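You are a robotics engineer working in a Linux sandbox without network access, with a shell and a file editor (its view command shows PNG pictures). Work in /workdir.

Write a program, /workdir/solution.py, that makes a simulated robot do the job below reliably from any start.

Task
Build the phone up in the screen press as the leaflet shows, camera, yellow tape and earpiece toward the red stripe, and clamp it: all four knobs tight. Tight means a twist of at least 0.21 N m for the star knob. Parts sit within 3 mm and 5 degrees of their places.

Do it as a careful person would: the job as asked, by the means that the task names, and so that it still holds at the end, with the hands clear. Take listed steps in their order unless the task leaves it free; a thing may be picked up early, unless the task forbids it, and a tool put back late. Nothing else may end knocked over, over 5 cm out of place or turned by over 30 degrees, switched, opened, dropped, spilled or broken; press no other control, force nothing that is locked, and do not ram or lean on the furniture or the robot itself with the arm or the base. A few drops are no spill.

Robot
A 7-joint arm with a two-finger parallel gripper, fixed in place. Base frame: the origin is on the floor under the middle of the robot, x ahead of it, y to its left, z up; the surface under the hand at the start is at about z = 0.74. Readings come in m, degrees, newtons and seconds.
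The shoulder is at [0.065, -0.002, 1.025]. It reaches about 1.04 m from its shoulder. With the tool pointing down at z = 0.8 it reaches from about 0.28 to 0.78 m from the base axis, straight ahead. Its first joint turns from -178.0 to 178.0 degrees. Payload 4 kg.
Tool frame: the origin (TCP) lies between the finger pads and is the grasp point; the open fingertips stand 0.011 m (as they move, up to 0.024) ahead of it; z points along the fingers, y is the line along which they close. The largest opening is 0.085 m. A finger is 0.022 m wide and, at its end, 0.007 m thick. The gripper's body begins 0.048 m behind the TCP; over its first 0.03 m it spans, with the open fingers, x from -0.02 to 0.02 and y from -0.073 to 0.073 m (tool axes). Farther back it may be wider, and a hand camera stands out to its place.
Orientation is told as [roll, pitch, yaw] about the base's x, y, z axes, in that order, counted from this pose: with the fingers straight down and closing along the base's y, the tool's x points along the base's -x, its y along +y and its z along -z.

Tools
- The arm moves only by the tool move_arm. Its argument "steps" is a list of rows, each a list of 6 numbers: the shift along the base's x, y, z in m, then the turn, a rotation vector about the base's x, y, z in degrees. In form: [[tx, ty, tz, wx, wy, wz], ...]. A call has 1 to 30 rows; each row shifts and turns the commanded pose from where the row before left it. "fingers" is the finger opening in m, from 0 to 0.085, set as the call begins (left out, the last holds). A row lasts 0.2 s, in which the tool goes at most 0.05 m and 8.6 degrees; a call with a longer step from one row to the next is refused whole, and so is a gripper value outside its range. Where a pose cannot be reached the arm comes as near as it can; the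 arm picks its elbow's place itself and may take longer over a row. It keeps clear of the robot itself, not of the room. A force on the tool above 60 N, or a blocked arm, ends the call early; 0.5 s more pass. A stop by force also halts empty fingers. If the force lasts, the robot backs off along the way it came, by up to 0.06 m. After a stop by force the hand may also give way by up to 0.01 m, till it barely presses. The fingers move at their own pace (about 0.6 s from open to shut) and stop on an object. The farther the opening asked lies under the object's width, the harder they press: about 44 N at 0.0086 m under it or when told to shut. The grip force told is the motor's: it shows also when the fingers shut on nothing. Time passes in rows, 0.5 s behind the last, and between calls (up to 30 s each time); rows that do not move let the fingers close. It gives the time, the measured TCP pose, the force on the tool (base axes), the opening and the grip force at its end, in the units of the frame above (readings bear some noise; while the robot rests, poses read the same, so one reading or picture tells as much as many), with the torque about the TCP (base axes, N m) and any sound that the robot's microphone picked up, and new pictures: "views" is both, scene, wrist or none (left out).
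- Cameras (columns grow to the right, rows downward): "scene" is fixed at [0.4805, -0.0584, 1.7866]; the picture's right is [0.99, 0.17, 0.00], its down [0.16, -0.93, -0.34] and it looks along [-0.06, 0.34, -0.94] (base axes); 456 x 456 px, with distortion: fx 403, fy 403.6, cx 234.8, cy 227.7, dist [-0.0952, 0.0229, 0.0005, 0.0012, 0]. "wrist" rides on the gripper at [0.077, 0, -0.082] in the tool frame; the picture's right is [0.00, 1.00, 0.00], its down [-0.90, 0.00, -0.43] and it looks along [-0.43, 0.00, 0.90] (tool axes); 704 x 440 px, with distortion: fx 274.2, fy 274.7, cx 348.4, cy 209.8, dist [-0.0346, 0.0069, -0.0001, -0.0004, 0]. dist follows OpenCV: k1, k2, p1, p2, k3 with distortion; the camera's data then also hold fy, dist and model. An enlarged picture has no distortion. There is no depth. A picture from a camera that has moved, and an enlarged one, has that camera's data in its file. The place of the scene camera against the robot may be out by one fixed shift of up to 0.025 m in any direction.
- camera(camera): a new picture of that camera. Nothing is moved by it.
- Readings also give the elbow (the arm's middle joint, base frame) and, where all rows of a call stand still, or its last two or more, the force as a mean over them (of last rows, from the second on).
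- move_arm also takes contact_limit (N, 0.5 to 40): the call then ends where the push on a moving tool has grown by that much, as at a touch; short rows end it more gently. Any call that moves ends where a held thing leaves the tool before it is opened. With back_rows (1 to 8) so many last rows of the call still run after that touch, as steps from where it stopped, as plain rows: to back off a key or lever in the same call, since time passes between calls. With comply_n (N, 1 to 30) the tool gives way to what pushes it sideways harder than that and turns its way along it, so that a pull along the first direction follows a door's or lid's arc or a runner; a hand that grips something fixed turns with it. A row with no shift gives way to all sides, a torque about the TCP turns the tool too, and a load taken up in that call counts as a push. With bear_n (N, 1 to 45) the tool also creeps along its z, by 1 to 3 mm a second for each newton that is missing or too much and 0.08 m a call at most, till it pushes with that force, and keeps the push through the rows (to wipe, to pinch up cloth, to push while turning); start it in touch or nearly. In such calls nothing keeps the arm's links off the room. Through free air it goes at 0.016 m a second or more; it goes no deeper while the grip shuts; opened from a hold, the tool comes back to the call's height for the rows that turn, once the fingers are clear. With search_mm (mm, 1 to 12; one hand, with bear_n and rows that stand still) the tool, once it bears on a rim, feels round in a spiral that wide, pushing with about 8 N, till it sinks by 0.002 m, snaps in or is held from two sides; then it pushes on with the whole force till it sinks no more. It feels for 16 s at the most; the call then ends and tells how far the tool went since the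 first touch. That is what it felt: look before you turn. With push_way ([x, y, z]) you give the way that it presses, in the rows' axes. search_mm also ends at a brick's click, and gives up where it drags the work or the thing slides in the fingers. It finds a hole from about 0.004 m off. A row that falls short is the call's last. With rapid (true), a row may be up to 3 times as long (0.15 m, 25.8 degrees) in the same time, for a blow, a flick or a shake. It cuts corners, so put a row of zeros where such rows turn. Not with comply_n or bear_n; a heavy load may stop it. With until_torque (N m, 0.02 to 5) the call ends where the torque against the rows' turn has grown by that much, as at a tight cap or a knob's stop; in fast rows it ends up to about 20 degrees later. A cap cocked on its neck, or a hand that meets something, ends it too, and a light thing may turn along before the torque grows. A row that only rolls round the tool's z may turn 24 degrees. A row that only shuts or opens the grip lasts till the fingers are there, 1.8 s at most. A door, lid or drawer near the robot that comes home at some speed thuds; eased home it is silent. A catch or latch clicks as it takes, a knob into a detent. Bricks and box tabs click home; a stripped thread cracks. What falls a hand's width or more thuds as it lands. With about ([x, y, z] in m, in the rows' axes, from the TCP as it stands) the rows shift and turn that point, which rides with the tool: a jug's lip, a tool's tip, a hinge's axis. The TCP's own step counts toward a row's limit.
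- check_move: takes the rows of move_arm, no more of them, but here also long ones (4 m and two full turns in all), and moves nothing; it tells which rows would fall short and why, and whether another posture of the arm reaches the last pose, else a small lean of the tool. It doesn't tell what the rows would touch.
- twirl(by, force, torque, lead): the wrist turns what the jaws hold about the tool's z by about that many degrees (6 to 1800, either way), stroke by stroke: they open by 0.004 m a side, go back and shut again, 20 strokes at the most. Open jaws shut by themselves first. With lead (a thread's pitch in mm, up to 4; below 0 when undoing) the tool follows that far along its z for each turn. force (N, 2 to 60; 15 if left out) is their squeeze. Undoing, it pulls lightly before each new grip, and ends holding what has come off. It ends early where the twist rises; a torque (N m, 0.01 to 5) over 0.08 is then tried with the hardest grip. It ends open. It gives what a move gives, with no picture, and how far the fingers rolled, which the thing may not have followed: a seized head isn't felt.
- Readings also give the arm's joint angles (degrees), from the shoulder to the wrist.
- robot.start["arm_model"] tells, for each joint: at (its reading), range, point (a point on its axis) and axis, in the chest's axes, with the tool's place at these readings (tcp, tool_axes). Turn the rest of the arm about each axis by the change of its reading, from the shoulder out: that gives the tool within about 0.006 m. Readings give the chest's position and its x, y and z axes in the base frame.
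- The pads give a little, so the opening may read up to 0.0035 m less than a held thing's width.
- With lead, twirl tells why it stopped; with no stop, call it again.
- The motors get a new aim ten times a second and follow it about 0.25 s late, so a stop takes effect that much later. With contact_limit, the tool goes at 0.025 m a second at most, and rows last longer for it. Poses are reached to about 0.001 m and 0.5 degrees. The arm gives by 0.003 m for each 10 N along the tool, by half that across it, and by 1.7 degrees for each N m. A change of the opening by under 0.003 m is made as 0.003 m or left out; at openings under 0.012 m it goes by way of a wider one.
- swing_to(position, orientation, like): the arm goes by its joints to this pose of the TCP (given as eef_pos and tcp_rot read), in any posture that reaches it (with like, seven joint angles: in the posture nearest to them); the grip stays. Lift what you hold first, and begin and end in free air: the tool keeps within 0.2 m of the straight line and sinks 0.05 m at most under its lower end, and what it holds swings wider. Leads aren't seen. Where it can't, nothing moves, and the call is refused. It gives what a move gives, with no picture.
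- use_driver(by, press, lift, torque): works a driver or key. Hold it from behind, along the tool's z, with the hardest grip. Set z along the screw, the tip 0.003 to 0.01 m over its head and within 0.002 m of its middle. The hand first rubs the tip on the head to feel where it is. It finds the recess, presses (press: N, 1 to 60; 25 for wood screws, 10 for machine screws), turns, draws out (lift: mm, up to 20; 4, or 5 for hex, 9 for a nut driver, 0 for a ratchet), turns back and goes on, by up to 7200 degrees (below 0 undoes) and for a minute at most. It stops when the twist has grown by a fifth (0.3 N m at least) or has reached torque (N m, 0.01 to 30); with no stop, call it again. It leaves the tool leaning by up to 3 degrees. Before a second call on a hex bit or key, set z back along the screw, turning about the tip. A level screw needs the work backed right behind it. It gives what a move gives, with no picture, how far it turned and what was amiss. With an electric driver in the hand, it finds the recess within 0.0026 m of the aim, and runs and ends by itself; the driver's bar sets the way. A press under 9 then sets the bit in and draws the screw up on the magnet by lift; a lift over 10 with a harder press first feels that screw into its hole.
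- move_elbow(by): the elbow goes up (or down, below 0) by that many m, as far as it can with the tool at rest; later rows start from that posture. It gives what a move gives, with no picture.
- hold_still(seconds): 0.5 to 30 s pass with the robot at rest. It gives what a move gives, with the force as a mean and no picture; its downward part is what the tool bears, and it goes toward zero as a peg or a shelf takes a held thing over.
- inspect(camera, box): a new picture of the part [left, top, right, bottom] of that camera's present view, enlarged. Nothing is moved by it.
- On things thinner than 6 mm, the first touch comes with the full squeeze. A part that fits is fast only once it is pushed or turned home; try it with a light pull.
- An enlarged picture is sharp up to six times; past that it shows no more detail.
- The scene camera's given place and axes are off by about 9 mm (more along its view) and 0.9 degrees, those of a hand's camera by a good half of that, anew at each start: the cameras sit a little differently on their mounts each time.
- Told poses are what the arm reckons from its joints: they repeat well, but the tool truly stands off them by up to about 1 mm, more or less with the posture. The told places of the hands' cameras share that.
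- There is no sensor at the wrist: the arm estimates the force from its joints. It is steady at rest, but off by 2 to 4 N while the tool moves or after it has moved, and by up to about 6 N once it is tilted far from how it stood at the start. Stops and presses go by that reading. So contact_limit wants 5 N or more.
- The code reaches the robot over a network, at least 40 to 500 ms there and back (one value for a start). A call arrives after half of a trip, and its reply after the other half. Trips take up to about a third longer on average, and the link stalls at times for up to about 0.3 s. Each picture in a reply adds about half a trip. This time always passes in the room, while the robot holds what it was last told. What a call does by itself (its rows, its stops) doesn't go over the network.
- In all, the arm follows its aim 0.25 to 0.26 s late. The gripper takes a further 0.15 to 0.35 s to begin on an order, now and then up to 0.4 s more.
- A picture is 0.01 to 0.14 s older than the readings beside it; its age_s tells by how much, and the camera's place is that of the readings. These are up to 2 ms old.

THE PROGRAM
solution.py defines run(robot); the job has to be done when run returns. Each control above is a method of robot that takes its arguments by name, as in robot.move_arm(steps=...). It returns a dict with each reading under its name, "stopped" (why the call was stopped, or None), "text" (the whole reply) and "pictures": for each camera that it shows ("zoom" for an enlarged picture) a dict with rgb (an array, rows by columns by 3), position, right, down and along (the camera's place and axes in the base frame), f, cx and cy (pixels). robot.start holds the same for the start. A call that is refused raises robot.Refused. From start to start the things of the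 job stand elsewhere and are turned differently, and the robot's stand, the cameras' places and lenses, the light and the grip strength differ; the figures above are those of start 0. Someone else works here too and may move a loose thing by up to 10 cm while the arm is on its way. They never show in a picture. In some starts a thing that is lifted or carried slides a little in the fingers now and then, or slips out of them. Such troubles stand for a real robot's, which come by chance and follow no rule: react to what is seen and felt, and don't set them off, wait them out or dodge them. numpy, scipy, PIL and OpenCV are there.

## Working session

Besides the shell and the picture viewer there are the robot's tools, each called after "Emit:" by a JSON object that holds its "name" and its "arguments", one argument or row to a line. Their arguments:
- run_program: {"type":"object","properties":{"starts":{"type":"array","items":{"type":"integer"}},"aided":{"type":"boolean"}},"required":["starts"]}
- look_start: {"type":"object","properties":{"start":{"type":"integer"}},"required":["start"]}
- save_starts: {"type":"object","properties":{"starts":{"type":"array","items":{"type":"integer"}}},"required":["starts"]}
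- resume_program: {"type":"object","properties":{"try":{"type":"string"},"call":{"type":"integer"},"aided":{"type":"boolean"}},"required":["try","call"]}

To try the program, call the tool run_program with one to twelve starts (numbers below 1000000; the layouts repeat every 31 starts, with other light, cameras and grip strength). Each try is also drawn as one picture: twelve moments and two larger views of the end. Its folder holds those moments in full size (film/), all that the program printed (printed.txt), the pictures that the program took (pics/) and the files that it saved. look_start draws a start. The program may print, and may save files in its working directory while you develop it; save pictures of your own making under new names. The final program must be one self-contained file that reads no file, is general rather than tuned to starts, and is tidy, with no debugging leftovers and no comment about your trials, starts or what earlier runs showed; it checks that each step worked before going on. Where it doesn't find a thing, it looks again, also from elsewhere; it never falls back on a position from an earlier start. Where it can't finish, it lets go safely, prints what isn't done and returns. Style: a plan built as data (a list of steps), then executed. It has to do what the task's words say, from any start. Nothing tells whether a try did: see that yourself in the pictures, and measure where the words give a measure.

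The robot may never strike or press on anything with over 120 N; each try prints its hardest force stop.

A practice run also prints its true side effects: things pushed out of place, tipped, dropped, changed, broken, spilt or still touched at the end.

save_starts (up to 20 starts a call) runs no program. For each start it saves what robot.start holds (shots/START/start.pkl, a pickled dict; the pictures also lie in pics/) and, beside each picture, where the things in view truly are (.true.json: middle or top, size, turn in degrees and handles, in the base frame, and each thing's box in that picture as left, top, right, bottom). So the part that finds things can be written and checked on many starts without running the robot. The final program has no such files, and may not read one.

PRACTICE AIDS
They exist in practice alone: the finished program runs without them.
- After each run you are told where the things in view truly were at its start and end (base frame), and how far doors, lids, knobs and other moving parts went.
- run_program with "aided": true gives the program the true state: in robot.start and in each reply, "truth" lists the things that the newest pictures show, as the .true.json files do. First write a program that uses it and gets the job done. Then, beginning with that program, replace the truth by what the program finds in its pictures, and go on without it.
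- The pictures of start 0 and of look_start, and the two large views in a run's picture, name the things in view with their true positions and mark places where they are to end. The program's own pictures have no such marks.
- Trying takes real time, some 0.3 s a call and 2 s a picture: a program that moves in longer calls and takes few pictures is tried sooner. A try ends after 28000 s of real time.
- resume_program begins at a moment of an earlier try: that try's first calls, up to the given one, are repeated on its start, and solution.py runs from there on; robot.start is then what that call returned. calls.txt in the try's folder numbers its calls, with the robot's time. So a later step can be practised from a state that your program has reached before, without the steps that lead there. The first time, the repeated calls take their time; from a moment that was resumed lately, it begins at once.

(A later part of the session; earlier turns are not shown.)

```bash
cd /workdir && wc -l src/*.py dev/*.py && cat dev/build.sh && cat src/00_head.py src/10_geometry.py src/20_vision.py
```

```text
    29 src/00_head.py
   142 src/10_geometry.py
   278 src/20_vision.py
    84 src/25_chart.py
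   115 src/30_models.py
   100 src/40_hand.py
   158 src/45_recognise.py
   170 src/50_arm.py
    67 src/55_grips.py
    41 src/58_plan.py
   185 src/60_bench.py
   140 src/65_move.py
    91 src/70_find.py
   112 src/75_choose.py
   188 src/80_work.py
  1855 dev/_sol.py
    62 dev/base.py
    43 dev/bundle.py
    13 dev/c1.py
    13 dev/c2.py
    19 dev/grip1.py
    12 dev/grip2.py
    13 dev/h1.py
     9 dev/h2.py
    29 dev/meas1.py
    22 dev/meas2.py
    14 dev/meas3.py
    31 dev/meas4.py
    25 dev/meas5.py
    27 dev/meas6.py
    11 dev/mont.py
    19 dev/o1.py
    12 dev/o2.py
    20 dev/o3.py
    20 dev/o4.py
    14 dev/o5.py
    21 dev/o6.py
    16 dev/o7.py
     9 dev/o8.py
    17 dev/o9.py
    36 dev/p1.py
    19 dev/p2.py
    61 dev/rec.py
    36 dev/t1.py
     8 dev/t2.py
    20 dev/t3.py
    12 dev/t4.py
    23 dev/t5.py
    16 dev/v1.py
    41 dev/viz.py
  4518 total
#!/bin/bash
cd /workdir; cat src/*.py "$@" > solution.py; python3 -m py_compile solution.py && wc -l solution.py
"""Build the phone up in the screen press and clamp it.

The job is a list of steps (PLAN). Every step finds its part with the hand camera, fits a
model of it to the pictures, grips it, measures how it sits in the fingers, sets it in and
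looks at the result. Lengths are in metres and angles in degrees; shapes are given in mm.
"""
from collections import Counter
from dataclasses import dataclass, field
from functools import lru_cache
from itertools import product

import cv2
import numpy as np
from scipy.optimize import least_squares
from scipy.spatial import ConvexHull
from scipy.spatial.transform import Rotation

MM = 0.001
X, Y, Z = np.eye(3)


class Trouble(Exception):
    """A step did not work out."""


class Slip(Trouble):
    """The part has left the fingers."""


# ---------------------------------------------------------------- geometry

def unit(v):
    v = np.asarray(v, float)
    return v / np.maximum(np.linalg.norm(v, axis=-1, keepdims=True), 1e-12)


def turn(axis, degrees):
    return cv2.Rodrigues(unit(axis) * np.radians(degrees))[0]


def rotvec(R):
    return Rotation.from_matrix(R).as_rotvec()


def pose(R=np.eye(3), p=(0, 0, 0)):
    T = np.eye(4)
    T[:3, :3], T[:3, 3] = R, p
    return T


def flat(x, y, z=0.0, yaw=0.0):
    return pose(turn(Z, yaw), (x, y, z))


def inv(T):
    return pose(T[:3, :3].T, -T[:3, :3].T @ T[:3, 3])


def apply(T, points):
    return np.asarray(points, float) @ T[:3, :3].T + T[:3, 3]


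def shifted(T, by):
    return pose(T[:3, :3], T[:3, 3] + by)


def nudged(T, d):
    """T after a shift d[:3] and a turn d[3:] (radians) about its own origin, in outer axes."""
    return pose(cv2.Rodrigues(np.array(d[3:], float))[0] @ T[:3, :3], T[:3, 3] + d[:3])


def difference(A, B):
    """The d for which nudged(B, d) is A."""
    return np.r_[A[:3, 3] - B[:3, 3], rotvec(A[:3, :3] @ B[:3, :3].T)]


def apart(A, B):
    d = difference(A, B)
    return np.linalg.norm(d[:3]), np.degrees(np.linalg.norm(d[3:]))


def gap(a, b):
    """The distance between two points as seen from above."""
    return np.hypot(a[0] - b[0], a[1] - b[1])


def angle(a, b):
    return np.degrees(np.arccos(np.clip(unit(a) @ unit(b), -1, 1)))


def heading(v):
    return np.degrees(np.arctan2(v[1], v[0]))


def aligning(a, b):
    """The least turn that brings direction a to direction b."""
    axis = np.cross(a, b)
    if np.linalg.norm(axis) < 1e-9:
        axis = np.cross(a, X if abs(unit(a)[0]) < 0.9 else Y)
    return turn(axis, angle(a, b))


def levelled(T):
    return pose(aligning(T[:3, 2], Z) @ T[:3, :3], T[:3, 3])


def rect(x0, x1, y0, y1, z):
    return np.array([[x0, y0, z], [x1, y0, z], [x1, y1, z], [x0, y1, z]], float) * MM


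def circle(x, y, radius, z, n=32):
    a = np.arange(n) * 2 * np.pi / n
    return np.c_[x + radius * np.cos(a), y + radius * np.sin(a), np.full(n, z)] * MM


def rounded(half_x, half_y, radius, z):
    a = np.radians(np.linspace(0, 90, 5))
    corners = [(1, 1), (-1, 1), (-1, -1), (1, -1)]
    return np.vstack([np.c_[sx * (half_x - radius) + radius * np.cos(a + k * np.pi / 2),
                            sy * (half_y - radius) + radius * np.sin(a + k * np.pi / 2),
                            np.full(5, z)] for k, (sx, sy) in enumerate(corners)]) * MM


class Solid:
    """A convex body, given by rings of corner points; `tint` is the channel it stands out in."""

    def __init__(self, *rings, tint=None):
        self.points, self.tint = np.vstack(rings), tint
        self.planes = np.unique(ConvexHull(self.points).equations.round(7), axis=0)

    def hides(self, eye, points, margin=-0.12 * MM):
        """Which points lie behind the body or in it, as seen from the eye."""
        start = self.planes[:, :3] @ eye + self.planes[:, 3] - margin
        slope = (points - eye) @ self.planes[:, :3].T
        slope[np.abs(slope) < 1e-12] = 1e-12
        t = -start / slope
        enter = np.where(slope < 0, t, 0).max(1)
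        leave = np.where(slope > 0, t, 1).min(1)
        return np.maximum(enter, 0) < np.minimum(leave, 1)


def block(x0, x1, y0, y1, z0, z1, tint=None):
    return Solid(rect(x0, x1, y0, y1, z0), rect(x0, x1, y0, y1, z1), tint=tint)


def cylinder(x, y, radius, z0, z1, tint=None, n=32):
    return Solid(circle(x, y, radius, z0, n), circle(x, y, radius, z1, n), tint=tint)


@dataclass
class Mark:
    """A flat patch, counter-clockwise about its face's normal, that stands out in a channel."""
    ring: np.ndarray
    tint: str
    sides: tuple = None


@dataclass(eq=False)
class Shape:
    """A thing's model. `pattern` lists the patches of paint that it shows from above."""
    solids: list
    marks: list = field(default_factory=list)
    pitch: float = 1.5 * MM
    pattern: list = None

    def __post_init__(self):
        self.points = np.vstack([s.points for s in self.solids])
        self.middle = (self.points.min(0) + self.points.max(0)) / 2
        self.radius = np.linalg.norm(self.points - self.middle, axis=1).max()


# ---------------------------------------------------------------- pictures

def _ratio(a, b):
    return (a - b) / (a + b + 16)


CHANNELS = {
    'light': lambda r, g, b: np.log(r + g + b + 40) / 3,
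    'dark': lambda r, g, b: -np.log(r + g + b + 40) / 3,
    'blue': lambda r, g, b: _ratio(b, 0.75 * g + 0.25 * r),
    'yellow': lambda r, g, b: _ratio(np.minimum(g, 1.2 * r), b),
    'red': lambda r, g, b: _ratio(r, g),
    'warm': lambda r, g, b: _ratio(r, b),
    'grey': lambda r, g, b: -np.hypot(r - 1.06 * g, b - 0.96 * g) / (r + g + 16),
}


class View:
    """A picture with its camera. `mount` corrects the told camera pose, in the camera's axes."""

    def __init__(self, picture, mount=np.eye(4), hand=()):
        self.rgb = picture['rgb']
        self.size = np.array(self.rgb.shape[1::-1])
        axes = np.column_stack([picture['right'], picture['down'], picture['along']])
        self.told = pose(Rotation.from_matrix(axes).as_matrix(), picture['position'])
        self.T = self.told @ mount
        self.f = np.array([picture['f'], picture.get('fy', picture['f'])])
        self.c = np.array([picture['cx'], picture['cy']])
        self.dist = np.array(picture.get('dist', np.zeros(5)), float)
        self.hand = list(hand)
        self._cache = {}

    @property
    def eye(self):
        return self.T[:3, 3]

    def project(self, points):
        d = (np.asarray(points, float) - self.eye) @ self.T[:3, :3]
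        depth = np.maximum(d[..., 2], 1e-4)
        x, y = d[..., 0] / depth, d[..., 1] / depth
        if self.dist.any():
            k1, k2, p1, p2, k3 = self.dist
            r2 = np.minimum(x * x + y * y, 3.0)
            gain = 1 + r2 * (k1 + r2 * (k2 + r2 * k3))
            x, y = (x * gain + 2 * p1 * x * y + p2 * (r2 + 2 * x * x),
                    y * gain + 2 * p2 * x * y + p1 * (r2 + 2 * y * y))
        return np.stack([x, y], -1) * self.f + self.c

    def rays(self, pixels):
        pixels = (np.asarray(pixels, float).reshape(-1, 1, 2) - self.c) / self.f
        xy = cv2.undistortPoints(pixels, np.eye(3), self.dist)[:, 0]
        return unit(np.c_[xy, np.ones(len(xy))] @ self.T[:3, :3].T)

    def on_level(self, pixels, z):
        rays = self.rays(pixels)
        return self.eye + rays * (z - self.eye[2]) / np.minimum(rays[:, 2:], -1e-3)

    def scale(self, point):
        """Pixels per metre at a point."""
        return self.f[0] / max((point - self.eye) @ self.T[:3, 2], 0.01)

    def shows(self, pixels, border=0):
        return ((pixels >= border) & (pixels <= self.size - 1 - border)).all(-1)

    def smooth(self, blur):
        if ('rgb', blur) not in self._cache:
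            self._cache['rgb', blur] = cv2.GaussianBlur(self.rgb.astype(np.float32), (0, 0), blur)
        return self._cache['rgb', blur]

    def channel(self, tint, blur=0.8):
        if (tint, blur) not in self._cache:
            rgb = self.smooth(blur)
            if tint == 'any':
                colour = [CHANNELS[c](*cv2.split(rgb)) for c in ('light', 'red', 'warm')]
                self._cache[tint, blur] = np.dstack(colour)
            else:
                self._cache[tint, blur] = CHANNELS[tint](*cv2.split(rgb))
        return self._cache[tint, blur]

    def sample(self, image, pixels):
        pixels = pixels.astype(np.float32)
        return cv2.remap(image, pixels[..., 0], pixels[..., 1], cv2.INTER_LINEAR,
                         borderMode=cv2.BORDER_REPLICATE)

    def cover(self, placed, grow=0):
        """The mask of the pixels that placed solids, [(solid, pose), ...], cover."""
        mask = np.zeros(self.rgb.shape[:2], np.uint8)
        for solid, T in placed:
            pixels = np.clip(self.project(apply(T, solid.points)), -5000, 5000)
            cv2.fillConvexPoly(mask, cv2.convexHull(np.int32(np.round(pixels * 8))), 1, shift=3)
        if grow:
            mask = cv2.dilate(mask, np.ones((2 * grow + 1,) * 2, np.uint8))
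        return mask > 0


def placed(shape, T):
    return [(solid, T) for solid in shape.solids]


def along_ring(ring, pitch, sides=None):
    """Evenly spread points on a closed ring, and the ring's direction at each."""
    steps = np.roll(ring, -1, 0) - ring
    ends = np.cumsum(np.linalg.norm(steps, axis=1))
    count = max(16, int(ends[-1] / pitch))
    at = (np.arange(count) + 0.5) * ends[-1] / count
    side = np.searchsorted(ends, at)
    if sides is not None:
        at, side = at[np.isin(side, sides)], side[np.isin(side, sides)]
    way = unit(steps[side])
    return ring[side] + steps[side] - way * (ends[side] - at)[:, None], way


def edges_in_view(shape, T, view, others=()):
    """Visible points on a shape's edges: (points, pixels, outward normals, channels)."""
    eye = apply(inv(T), view.eye)
    points, ways, tints = [], [], []
    for solid in shape.solids:
        if solid.tint:
            pixels = view.project(apply(T, solid.points)).astype(np.float32)
            ring = solid.points[cv2.convexHull(pixels, clockwise=True, returnPoints=False)[:, 0]]
            if len(ring) < 3:
                continue
            p, way = along_ring(ring, shape.pitch)
            outside = p + unit(np.cross(way, eye - p)) * 0.4 * MM
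            free = np.ones(len(p), bool)
            for other in shape.solids:
                if other is not solid:
                    reach = 2.0 if other.tint == solid.tint else 1.0
                    free &= ~other.hides(eye, eye + (outside - eye) * reach, 0)
            points.append(p[free]), ways.append(way[free]), tints.append([solid.tint] * free.sum())
    for mark in shape.marks:
        normal = unit(np.cross(mark.ring, np.roll(mark.ring, -1, 0)).sum(0))
        if normal @ unit(eye - mark.ring.mean(0)) > 0.15:
            p, way = along_ring(mark.ring, shape.pitch, mark.sides)
            free = ~np.any([solid.hides(eye, p) for solid in shape.solids], 0)
            points.append(p[free]), ways.append(way[free]), tints.append([mark.tint] * free.sum())
    if not points:
        return np.zeros((0, 3)), np.zeros((0, 2)), np.zeros((0, 2)), np.zeros(0, str)
    points, ways, tints = np.vstack(points), np.vstack(ways), np.array(sum(tints, []), str)
    world = apply(T, points)
    pixels = view.project(world)
    tangent = view.project(apply(T, points + ways * 0.1 * MM)) - pixels
    keep = view.shows(pixels, 4)
    for solid, where in list(others) + view.hand:
        back = inv(where)
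        keep &= ~solid.hides(apply(back, view.eye), apply(back, world), 0.4 * MM)
    normals = unit(np.c_[-tangent[:, 1], tangent[:, 0]])
    return points[keep], pixels[keep], normals[keep], tints[keep]


def find_edges(view, pixels, normals, tints, reach):
    """For each point, the offset (pixels) to the edge along its normal and the edge's contrast."""
    step = max(0.5, reach / 14)
    blur = next((b for b in (0.7, 1.4, 2.8) if b >= step), 5.6)
    span = max(1, int(round(1.3 * blur / step)))
    half = int(np.ceil(reach / step)) + 1
    offsets = np.arange(-half - span, half + span + 1) * step
    sideways = np.c_[normals[:, 1], -normals[:, 0]] * 1.5 * blur
    line = pixels[:, None] + normals[:, None] * offsets[:, None]
    drop = np.zeros((len(pixels), 2 * half + 1))
    for tint in set(tints):
        some = tints == tint
        image = view.channel(tint.lstrip('-'), blur)
        profile = sum(view.sample(image, line[some] + k * sideways[some, None]) for k in (-1, 0, 1)) / 3
        change = profile[:, :-2 * span] - profile[:, 2 * span:]
        sign = -1 if tint.startswith('-') else 1
        drop[some] = np.linalg.norm(change, axis=2) if tint == 'any' else sign * change
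    offsets = offsets[span + 1:-span - 1]
    before, here, after = drop[:, :-2], drop[:, 1:-1], drop[:, 2:]
    peaks = np.where((here >= before) & (here > after), np.maximum(here, 0), 0)
    best = (np.sqrt(peaks) * np.exp(-0.5 * (offsets / reach) ** 2)).argmax(1)
    a, b, c = (v[np.arange(len(best)), best] for v in (before, here, after))
    fine = np.clip(0.5 * (a - c) / np.minimum(a - 2 * b + c, -1e-9), -0.5, 0.5)
    return offsets[best] + fine * step, peaks[np.arange(len(best)), best]


@dataclass
class Matches:
    """Edge points of a shape, each with the line in a picture that it was found on."""
    view: View
    points: np.ndarray
    normals: np.ndarray
    lines: np.ndarray
    weights: np.ndarray
    scale: float

    def errors(self, T):
        pixels = self.view.project(apply(T, self.points))
        return ((pixels * self.normals).sum(1) - self.lines) / self.scale


def match(shape, T, view, reach, others=()):
    points, pixels, normals, tints = edges_in_view(shape, T, view, others)
    scale = view.scale(apply(T, shape.middle))
    offsets, contrast = np.zeros((2, len(points)))
    if len(points):
        offsets, contrast = find_edges(view, pixels, normals, tints, max(reach * scale, 2.0))
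    weights = np.clip((contrast - 0.012) / 0.04, 0, 1)
    return Matches(view, points, normals, (pixels * normals).sum(1) + offsets, weights, scale)


@dataclass
class Fit:
    T: np.ndarray
    score: float
    count: int


def belief(T, shift, spin, axes=np.eye(3)):
    """A prior: pose T, within so many mm along and so many degrees about each of the axes."""
    stiff = np.zeros((6, 6))
    stiff[:3, :3] = (axes / (np.array(shift) * MM)).T
    stiff[3:, 3:] = (axes / np.radians(spin)).T
    return T, stiff


def fit(shape, T, views, reaches=(4, 2, 1, 0.5), prior=None, others=(), slack=0.0):
    """Refine a pose until the shape's edges lie on those in the pictures.

    `reaches` tell how far (mm) edges are looked for, `slack` how far (mm) a camera may stand off.
    """
    centre, stiff = prior or belief(T, (30, 30, 30), (60, 60, 60))
    offsets = np.zeros((len(views), 3))
    known = np.diag(np.r_[np.zeros(6), np.full(offsets.size, (max(slack, 1e-3) * MM) ** -2.0)])
    known[:6, :6] = stiff.T @ stiff
    for reach in np.array(reaches) * MM:
        found = [match(shape, shifted(T, by), view, reach, others) for view, by in zip(views, offsets)]
        weights = np.concatenate([m.weights for m in found])
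        source = np.concatenate([np.full(len(m.points), k) for k, m in enumerate(found)])
        pixel = np.array([1 / m.scale for m in found])[source]
        if weights.sum() < 6:
            return Fit(T, 0.0, len(weights))

        def errors(T):
            return np.concatenate([m.errors(shifted(T, by)) for m, by in zip(found, offsets)])

        for tolerance in (0.6, 0.35, 0.2, 0.2):
            e = errors(T)
            J = np.column_stack([(errors(nudged(T, d)) - e) / 1e-5 for d in np.eye(6) * 1e-5])
            J = np.hstack([J] + [J[:, :3] * (source == k)[:, None] for k in range(len(views))])
            width = np.maximum(reach * tolerance, 0.6 * pixel)
            w = weights / (1 + (e / width) ** 2) ** 2 / (0.25 * MM + pixel + 0.3 * reach) ** 2
            now = np.r_[difference(T, centre), offsets.ravel()]
            d = -np.linalg.solve(J.T @ (J * w[:, None]) + known, J.T @ (w * e) + known @ now)
            T, offsets = nudged(T, d[:6]), offsets + d[6:].reshape(-1, 3)
    good = (np.abs(errors(T)) < 0.12 * MM + 0.7 * pixel) & (weights > 0.15)
    return Fit(T, good.mean(), len(good))


def slide(shape, T, views, spread, others=(), axes=(X, Y)):
    """Shift a pose by up to `spread` mm along two axes, to where its edges meet the most contrast."""
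    step = max(0.8, spread / 12) * MM
    ticks = np.arange(-spread * MM, spread * MM + step / 2, step)
    shifts = np.array(list(product(ticks, ticks))) @ np.array(axes)
    total, count = np.zeros(len(shifts)), 0
    for view in views:
        points, pixels, normals, tints = edges_in_view(shape, T, view, others)
        span = 0.6 * step * view.scale(apply(T, shape.middle))
        blur = next((b for b in (0.7, 1.4, 2.8) if b >= 0.6 * span), 5.6)
        for tint in set(tints):
            some = np.flatnonzero(tints == tint)[::2]
            line = view.project(apply(T, points[some]) + shifts[:, None])
            image = view.channel(tint.lstrip('-'), blur)
            change = view.sample(image, line - normals[some] * span) - view.sample(image, line + normals[some] * span)
            change = np.linalg.norm(change, axis=2) if tint == 'any' else -change if tint[0] == '-' else change
            total += np.sqrt(np.clip((change - 0.008) / 0.06, 0, 1)).sum(1)
            count += len(some)
    return Fit(shifted(T, shifts[total.argmax()]), total.max() / max(count, 1), count)


def locate(shape, T, views, spread, prior, others=(), yaws=(0,), axes=(X, Y)):
    """Fit a shape that lies within `spread` mm of a pose."""
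    first = max((slide(shape, T @ flat(0, 0, 0, yaw), views, spread, others, axes) for yaw in yaws),
                key=lambda result: result.score)
    reaches = [reach for reach in (3, 1.5) if reach < spread / 3] + [1.2, 0.7, 0.4]
    return fit(shape, first.T, views, reaches, prior, others, 0.4 if len(views) > 1 else 0)
```

```bash
cd /workdir && cat src/25_chart.py src/30_models.py src/40_hand.py
```

```text
PAINTS = ('table', 'wood', 'blue', 'yellow', 'red', 'plain', 'white', 'black')


@lru_cache(maxsize=8)
def paints(view, blur=0.7):
    """For each pixel, how well it fits each of the PAINTS, from 0 to 1."""
    r, g, b = cv2.split(view.smooth(blur) + 6)
    red, blue, light = np.log(r / g), np.log(b / g), np.log(r + g + b)

    def above(value, low, high):
        return np.clip((value - low) / (high - low), 0, 1)

    shares = {'blue': above(blue, 0.1, 0.22) * above(-red, 0.0, 0.15),
              'yellow': above(-blue - 2 * red, 0.2, 0.4) * above(red, -0.15, -0.05) * above(-blue, 0.25, 0.4),
              'red': above(red + 0.5 * blue, 0.25, 0.4)}
    rest = 1 - np.maximum.reduce(list(shares.values()))
    shares['table'] = rest * above(-red, 0.08, 0.18)
    shares['wood'] = rest * above(red - blue, 0.28, 0.42) * above(red, 0.0, 0.1)
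    ground = light[np.maximum(shares['table'], shares['wood']) > 0.9]
    light = light - np.median(ground if len(ground) > 100 else light)
    shares['black'] = above(-light, 0.55, 0.9) * rest
    shares['plain'] = np.maximum(rest - shares['table'] - shares['wood'], shares['black'])
    shares['white'] = shares['plain'] * above(light, -0.1, 0.2)
    return np.dstack([shares[name] for name in PAINTS])


class Chart:
    """The paints in some views, laid out as seen from above on the level of `middle`."""

    def __init__(self, views, middle, half, cell=2 * MM, screens=()):
        ticks = np.arange(-half, half, cell)
        self.cell, self.points = cell, middle + np.stack(np.meshgrid(ticks, ticks, [0.0]), -1)[:, :, 0]
        total = np.zeros(self.points.shape[:2] + (len(PAINTS),), np.float32)
        weight = np.zeros(self.points.shape[:2], np.float32)
        for view in views:
            pixels, rays = view.project(self.points), unit(self.points - view.eye)
            hidden = view.cover(view.hand, 5).astype(np.float32)
            seen = view.shows(pixels, 2) & (view.sample(hidden, pixels) == 0) & (rays @ view.T[:3, 2] > 0.4)
            for solid, T in screens:
                seen[seen] = ~solid.hides(apply(inv(T), view.eye), apply(inv(T), self.points[seen]), 4 * MM)
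            w = np.float32(seen * rays[..., 2] ** 20)
            shares = paints(view)
            total += np.dstack([view.sample(shares[..., k:k + 4], pixels) for k in (0, 4)]) * w[..., None]
            weight += w
        self.seen = weight > 1e-9
        self.shares = dict(zip(PAINTS, np.moveaxis(total / np.maximum(weight, 1e-9)[..., None], 2, 0)))
        self.shares['ground'] = np.minimum(self.shares['table'] + self.shares['wood'], 1)

    def inside(self, T, half_x, half_y):
        """Which cells lie in a rectangle (mm) about a pose."""
        return (np.abs(apply(inv(T), self.points)[..., :2]) < np.array([half_x, half_y]) * MM).all(-1)

    def find(self, pattern, allowed, step=4):
        """The pose that best fits a pattern of (paint, x0, x1, y0, y1) patches, and its score."""
        rows, columns = np.nonzero(allowed & (self.shares[pattern[0][0]] > 0.3))
        if not len(rows):
            return np.eye(4), 0.0
        pad = int(max(np.abs(patch[1:]).max() for patch in pattern) * 1.5 * MM / self.cell) + 2
        width = allowed.shape[1] + 2 * pad
        cells = (rows + pad) * width + columns + pad
        maps = {patch[0]: np.pad(cv2.GaussianBlur(self.shares[patch[0]], (0, 0), 1), pad).ravel()
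                for patch in pattern}
        spots = [np.stack(np.meshgrid(np.linspace(x0, x1, int(np.clip((x1 - x0) / 6, 1, 5)) + 1),
                                      np.linspace(y0, y1, int(np.clip((y1 - y0) / 6, 1, 5)) + 1)), -1).reshape(-1, 2)
                 for _, x0, x1, y0, y1 in pattern]
        first = spots[0].mean(0)

        def search(cells, yaws):
            best = 0.0, cells[0], 0.0
            for yaw in yaws:
                R, score = turn(Z, yaw)[:2, :2], 1.0
                for patch, points in zip(pattern, spots):
                    offsets = np.int64(np.round((points - first) @ R.T * MM / self.cell)) @ [1, width]
                    score = score * (0.1 + 0.9 * maps[patch[0]].take(cells[:, None] + offsets, mode='clip').mean(1))
                best = max(best, (score.max(), cells[score.argmax()], yaw))
            return best

        _, cell, yaw = search(cells[::1 + len(cells) // 3000], np.arange(-180, 180, step))
        near = np.hypot(cells // width - cell // width, cells % width - cell % width) < 10
        score, cell, yaw = search(cells[near], yaw + np.arange(-2 * step, 2 * step, 0.5))
        T = flat(*self.points[cell // width - pad, cell % width - pad], yaw) @ flat(*-first * MM)
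        return T, score ** (1 / len(pattern))


# ---------------------------------------------------------------- the things, in mm

CORNERS = ((-1, -1), (1, -1), (1, 1), (-1, 1))
HOLES = [(65.5 * a, 32.5 * b) for a, b in CORNERS]
STUDS = [(32.0 * a, 47.0 * b) for a, b in CORNERS]
STUD_TOP, PRESS_HEIGHT, WOOD_HEIGHT, REST_HEIGHT = 47.5, 18.0, 8.0, 16.0

# The press has its origin in the middle of its top, and x toward the red stripe.
PRESS = Shape(
    [block(-95, 95, -66, 66, -PRESS_HEIGHT, 0)]
    + [block(x - 10, x + 10, -12, 12, -PRESS_HEIGHT, -9) for x in (-105, 105)]
    + [cylinder(x, y, 4, 0, STUD_TOP - 1, n=12) for x, y in STUDS],
    [Mark(rect(x - 3.2, x + 3.2, y - 3.2, y + 3.2, 0), 'dark') for x, y in HOLES]
    + [Mark(rect(79, 91, -62, 62, 0.1), 'red'), Mark(rect(-95, 95, -66, 66, 0), 'any')]
    + [Mark(circle(x, y, 3.1, STUD_TOP, 16), 'any') for x, y in STUDS],
    pitch=2 * MM,
    pattern=[('red', 82, 88, -56, 56), ('plain', -88, 72, -58, 58), ('plain', 99, 110, -6, 6),
             ('ground', -88, 88, 74, 80), ('ground', -88, 88, -80, -74), ('ground', 101, 106, 20, 60)])

# The tray, the rack and the leaflet have their origin on the table.
_RIM = [('table', -130, 130, 144, 148), ('table', -130, 130, -148, -144), ('table', 144, 148, -130, 130),
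        ('table', -148, -144, -130, 130), ('wood', -130, 130, 134, 136), ('wood', -130, 130, -136, -134),
        ('wood', 134, 136, -130, 130), ('wood', -136, -134, -130, 130)]
TRAY = Shape([block(-140, 140, -140, 140, 0, WOOD_HEIGHT, 'red')], pitch=5 * MM,
             pattern=[('wood', -30, -20, -5, 5), ('red', 10, 114, 72, 112), ('black', 25, 99, -16, 20)] + _RIM)
RACK = Shape([block(-140, 140, -140, 140, 0, WOOD_HEIGHT, 'red'), block(-126, 126, -123, -87, 0, 21)]
             + [block(-125, -39, y - 7, y + 7, 0, REST_HEIGHT) for y in (20, 80)], pitch=5 * MM,
             pattern=[('wood', -5, 5, -5, 5), ('plain', -114, -106, 10, 90), ('plain', -58, -50, 10, 90)] + _RIM)
LEAFLET_LEAN = pose(turn(X, 50))
LEAFLET = Shape([Solid(apply(LEAFLET_LEAN, rect(-212, 212, 0, 340, 1)), rect(-212, 212, 0, 220, 0))],
                [Mark(apply(LEAFLET_LEAN, rect(-210, 210, 0, 335, 1.5)), 'grey', (0, 1, 3))], pitch=6 * MM,
                pattern=[('white', -10, 10, 5, 10), ('white', -200, -100, 5, 10), ('white', 100, 200, 5, 10),
                         ('ground', -200, -100, -12, -6), ('ground', 100, 200, -12, -6),
                         ('ground', -226, -218, 0, 8), ('ground', 218, 226, 0, 8)])


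def _stop_arm(x0, x1, y0, y1):
    return Solid(rect(x0, x1, y0, y1, 0), rect(x0, x1, y0, y1, 12),
                 rect(x0 + 1.5, x1 - 1.5, y0 + 1.5, y1 - 1.5, 13.5), tint='blue')


# A corner stop has its origin at the root of its peg, and its arms along x and y.
STOP = Shape(
    [_stop_arm(-6, 15, -6, 3), _stop_arm(-6, 3, 1.5, 15),
     Solid(rect(-3, 3, -3, 3, 0), rect(-3, 3, -3, 3, -8.3), rect(-1.8, 1.8, -1.8, 1.8, -9.5), tint='blue')],
    pitch=0.8 * MM)

# The other parts have their origin in the middle of their underside.
HOUSING = Shape(
    [block(-60, 60, -27, 27, 0, 2), block(-59, 59, 25.8, 29, 0, 8), block(-59, 59, -29, -25.8, 0, 8),
     block(58.8, 62, -26, 26, 0, 8), block(-62, -58.8, -26, 26, 0, 8),
     block(16.2, 20.4, -26, 26, 0, 6.5), block(-59, -42, -26, 26, 0, 6.9)],
    [Mark(rounded(62, 29, 4, 8), 'any'), Mark(rect(-58.8, 58.8, -25.8, 25.8, 8), 'any'),
     Mark(rect(-30.05, -21.85, -20, 20, 2.2), 'light'), Mark(rect(-4.05, 4.15, -20, 20, 2.2), 'light'),
     Mark(rect(-57.8, -43.7, -23.1, 23.1, 7.1), 'blue')], pitch=2 * MM,
    pattern=[('blue', -55, -47, -19, 19), ('plain', -38, 55, -20, 20), ('white', -27, -25, -15, 15),
             ('white', -1, 1, -15, 15)])

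BOARD = Shape(
    [block(-18.4, 18.4, -25, 25, 0, 1.2, 'blue'), block(-16.4, 6.5, -22, 22, 1.2, 3.9),
     block(7.9, 16.8, 11.4, 20.4, 1.2, 4), block(9.4, 15.5, -20, -4, 1.2, 2.3)],
    [Mark(rect(-16.4, 6.5, -22, 22, 3.9), '-blue'), Mark(rect(7.9, 16.8, 11.4, 20.4, 4), 'any'),
     Mark(rect(9.4, 15.5, -20, -4, 2.3), 'warm')], pitch=1.2 * MM,
    pattern=[('plain', -13, 3, -18, 18), ('blue', 10, 16, 0, 8), ('ground', 23, 26, -22, 22),
             ('ground', -26, -23, -22, 22), ('ground', -15, 15, 30, 33), ('ground', -15, 15, -33, -30)])

BATTERY = Shape(
    [Solid(rect(-28.2, 28.2, -25, 25, 0.2), rect(-28.2, 28.2, -25, 25, 4.2),
           rect(-27.8, 27.8, -24.6, 24.6, 4.55), tint='any')],
    [Mark(rect(-26.3, 19.1, -23.1, 23.1, 4.6), 'any', (0, 2, 3)),
     Mark(rect(19.1, 27.9, -24.5, 24.5, 4.6), 'yellow')],
    pattern=[('yellow', 22, 25, -20, 20), ('white', -23, 15, -20, 20), ('plain', -23, -20, -20, 20)])

SCREEN = Shape(
    [Solid(rounded(62, 29, 4, 0), rounded(62, 29, 4, 3.2), tint='any')],
    [Mark(rect(-44.5, 44.5, -24.3, 24.3, 3.3), 'dark'), Mark(rect(51.3, 53.5, -7.5, 7.5, 3.3), 'dark'),
     Mark(rect(-55.3, -49.9, -7.6, 7.6, 3.3), 'dark'), Mark(circle(52.4, 14.4, 1.7, 3.3, 16), 'dark')],
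    pitch=2 * MM,
    pattern=[('black', -40, 40, -20, 20), ('white', 48, 59, -25, -12), ('white', 48, 59, 18, 25),
             ('white', -59, -48, -25, -12), ('white', -59, -48, 12, 25)])

PAD = Shape([block(-62, 62, -29, 29, 0, 8.8, 'red')], pitch=2 * MM,
            pattern=[('red', -40, 40, -24, 24), ('red', 50, 58, -25, 25), ('red', -58, -50, -25, 25)])
SQUASHED_PAD = Shape([block(-62, 62, -27.5, 27.5, 0, 8.8, 'red')], pitch=2 * MM)

BAR = Shape(
    [block(-10, 10, -60, 60, 0, 10, 'any')],
    [Mark(rect(-10, 10, -60, 60, 10), 'any')] + [Mark(circle(0, y, 4.8, 10), 'any') for y in (-47, 47)],
    pattern=[('plain', -6, 6, -38, 38), ('plain', -6, 6, 54, 56), ('plain', -6, 6, -56, -54),
             ('ground', 16, 19, -50, 50), ('ground', -19, -16, -50, 50),
             ('ground', -6, 6, 67, 70), ('ground', -6, 6, -70, -67)])

SPACER = Shape(
    [cylinder(0, 0, 9.5, 0, 10, 'yellow')],
    [Mark(circle(0, 0, 4.6, 10), 'any'), Mark(circle(0, 0, 4.6, 0)[::-1], 'any')], pitch=0.8 * MM)


def _star(degrees, z, inset=0.0):
    a = np.radians(degrees)
    radius = 13.2 + 1.47 * np.cos(6 * a) - inset
    return np.c_[radius * np.cos(a), radius * np.sin(a), np.full(len(a), z)] * MM


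def _star_piece(degrees):
    return Solid(_star(degrees, 8.5, 0.5), _star(degrees, 9), _star(degrees, 19.5), _star(degrees, 20, 0.5),
                 tint='dark')


_LOBE = np.array([-25, -12, -6, 0, 6, 12, 25])
KNOB = Shape(
    [_star_piece(np.r_[_LOBE, _LOBE + 180] + k) for k in (0, 60, 120)]
    + [_star_piece(np.r_[25:360:60, 35:360:60]), cylinder(0, 0, 7.4, 0, 8.5, 'yellow', 24)],
    [Mark(circle(0, 0, 7.4, 0)[::-1], 'any'), Mark(_star(np.arange(0, 360, 4), 20, 0.3), 'any')], pitch=0.9 * MM)


# ---------------------------------------------------------------- the hand, and what is in its way

DOWN = np.diag([-1.0, 1.0, -1.0])


def fingertip(opening):
    """How far the fingertips stand ahead of the TCP; they move on an arc as they shut."""
    return np.sqrt(0.0575 ** 2 - (opening / 2 - 0.0057) ** 2) - 0.033


@lru_cache(maxsize=None)
def _hand_solids(opening):
    face, tip = opening / 2, fingertip(opening * MM) / MM
    solids = []
    for side in (-1, 1):
        pad = [(face, tip), (face + 7.5, tip), (face + 7.5, tip - 38), (face, tip - 38)]
        links = [(face, tip - 36), (face + 12, tip - 36), (face + 33, tip - 43), (face + 35, tip - 51),
                 (72, -68), (72, -92), (min(face, 20), -92)]
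        for outline, half in ((pad, 11), (links, 19)):
            solids.append(Solid(np.array([(x, side * y, z) for y, z in outline for x in (-half, half)]) * MM))
    return solids + [block(-20, 20, -40, 40, -92, -48)]


def hand_solids(opening):
    """Finger, links, finger, links and palm, in the tool's frame."""
    return _hand_solids(round(opening / MM * 2) / 2)


WRIST = [Solid(circle(0, 0, 30, -62, 12), circle(0, 0, 44, -80, 12), circle(0, 0, 46, -320, 12)),
         block(40, 104, -26, 26, -118, -68), block(-72, -30, -24, 24, -125, -72),
         block(30, 90, -50, 50, -175, -135)]


def skin(solid, pitch):
    """Points all over a solid's surface."""
    points = []
    for corners in solid.points[ConvexHull(solid.points).simplices]:
        n = int(np.ceil(np.linalg.norm(corners - np.roll(corners, 1, 0), axis=1).max() / pitch))
        shares = np.array([(i, j, n - i - j) for i in range(n + 1) for j in range(n + 1 - i)]) / n
        points.append(shares @ corners)
    points = np.vstack([solid.points] + points)
    keep = np.unique(np.round(points / pitch), axis=0, return_index=True)[1]
    return np.vstack([solid.points, points[keep]])


@lru_cache(maxsize=None)
def _hand_skin(opening):
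    pitches = [3 * MM, 7 * MM, 3 * MM, 7 * MM, 9 * MM]
    return np.vstack([skin(s, p) for s, p in zip(_hand_solids(opening), pitches)]
                     + [skin(s, 14 * MM) for s in WRIST])


def hand_skin(opening):
    return _hand_skin(round(opening / MM))


@lru_cache(maxsize=None)
def part_skin(shape):
    return np.vstack([skin(solid, 3 * MM) for solid in shape.solids])


@dataclass
class Box:
    """An obstacle: a box about a pose, its upright edges rounded by `radius`."""
    T: np.ndarray
    half: np.ndarray
    radius: float = 0.0

    def distance(self, points):
        over = np.abs((points - self.T[:3, 3]) @ self.T[:3, :3]) - self.half
        a, b = over[:, 0] + self.radius, over[:, 1] + self.radius
        side = np.hypot(np.maximum(a, 0), np.maximum(b, 0)) + np.minimum(np.maximum(a, b), 0) - self.radius
        up = over[:, 2]
        return np.hypot(np.maximum(side, 0), np.maximum(up, 0)) + np.minimum(np.maximum(side, up), 0)


def boxes(solids, T):
    """Obstacles for solids at a pose."""
    result = []
    for solid in solids:
        low, high = solid.points.min(0), solid.points.max(0)
        half = (high - low) / 2
        widest = np.linalg.norm(solid.points[:, :2] - (low + high)[:2] / 2, axis=1).max()
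        radius = half[:2].min() if widest < 1.05 * half[:2].max() and half[:2].min() > 0.8 * widest else 0.0
        result.append(Box(T @ pose(p=(low + high) / 2), half, radius))
    return result


def clearance(points, obstacles, enough=0.02):
    """The least distance from the points to the obstacles, up to `enough`."""
    low, high, least = points.min(0), points.max(0), enough
    for box in obstacles:
        span = np.abs(box.T[:3, :3]) @ box.half + max(least, 0)
        a, b = box.T[:3, 3] - span, box.T[:3, 3] + span
        if (a < high).all() and (b > low).all():
            near = points[points[:, 2] < b[2]]
            least = min(least, box.distance(near).min())
    return least
```

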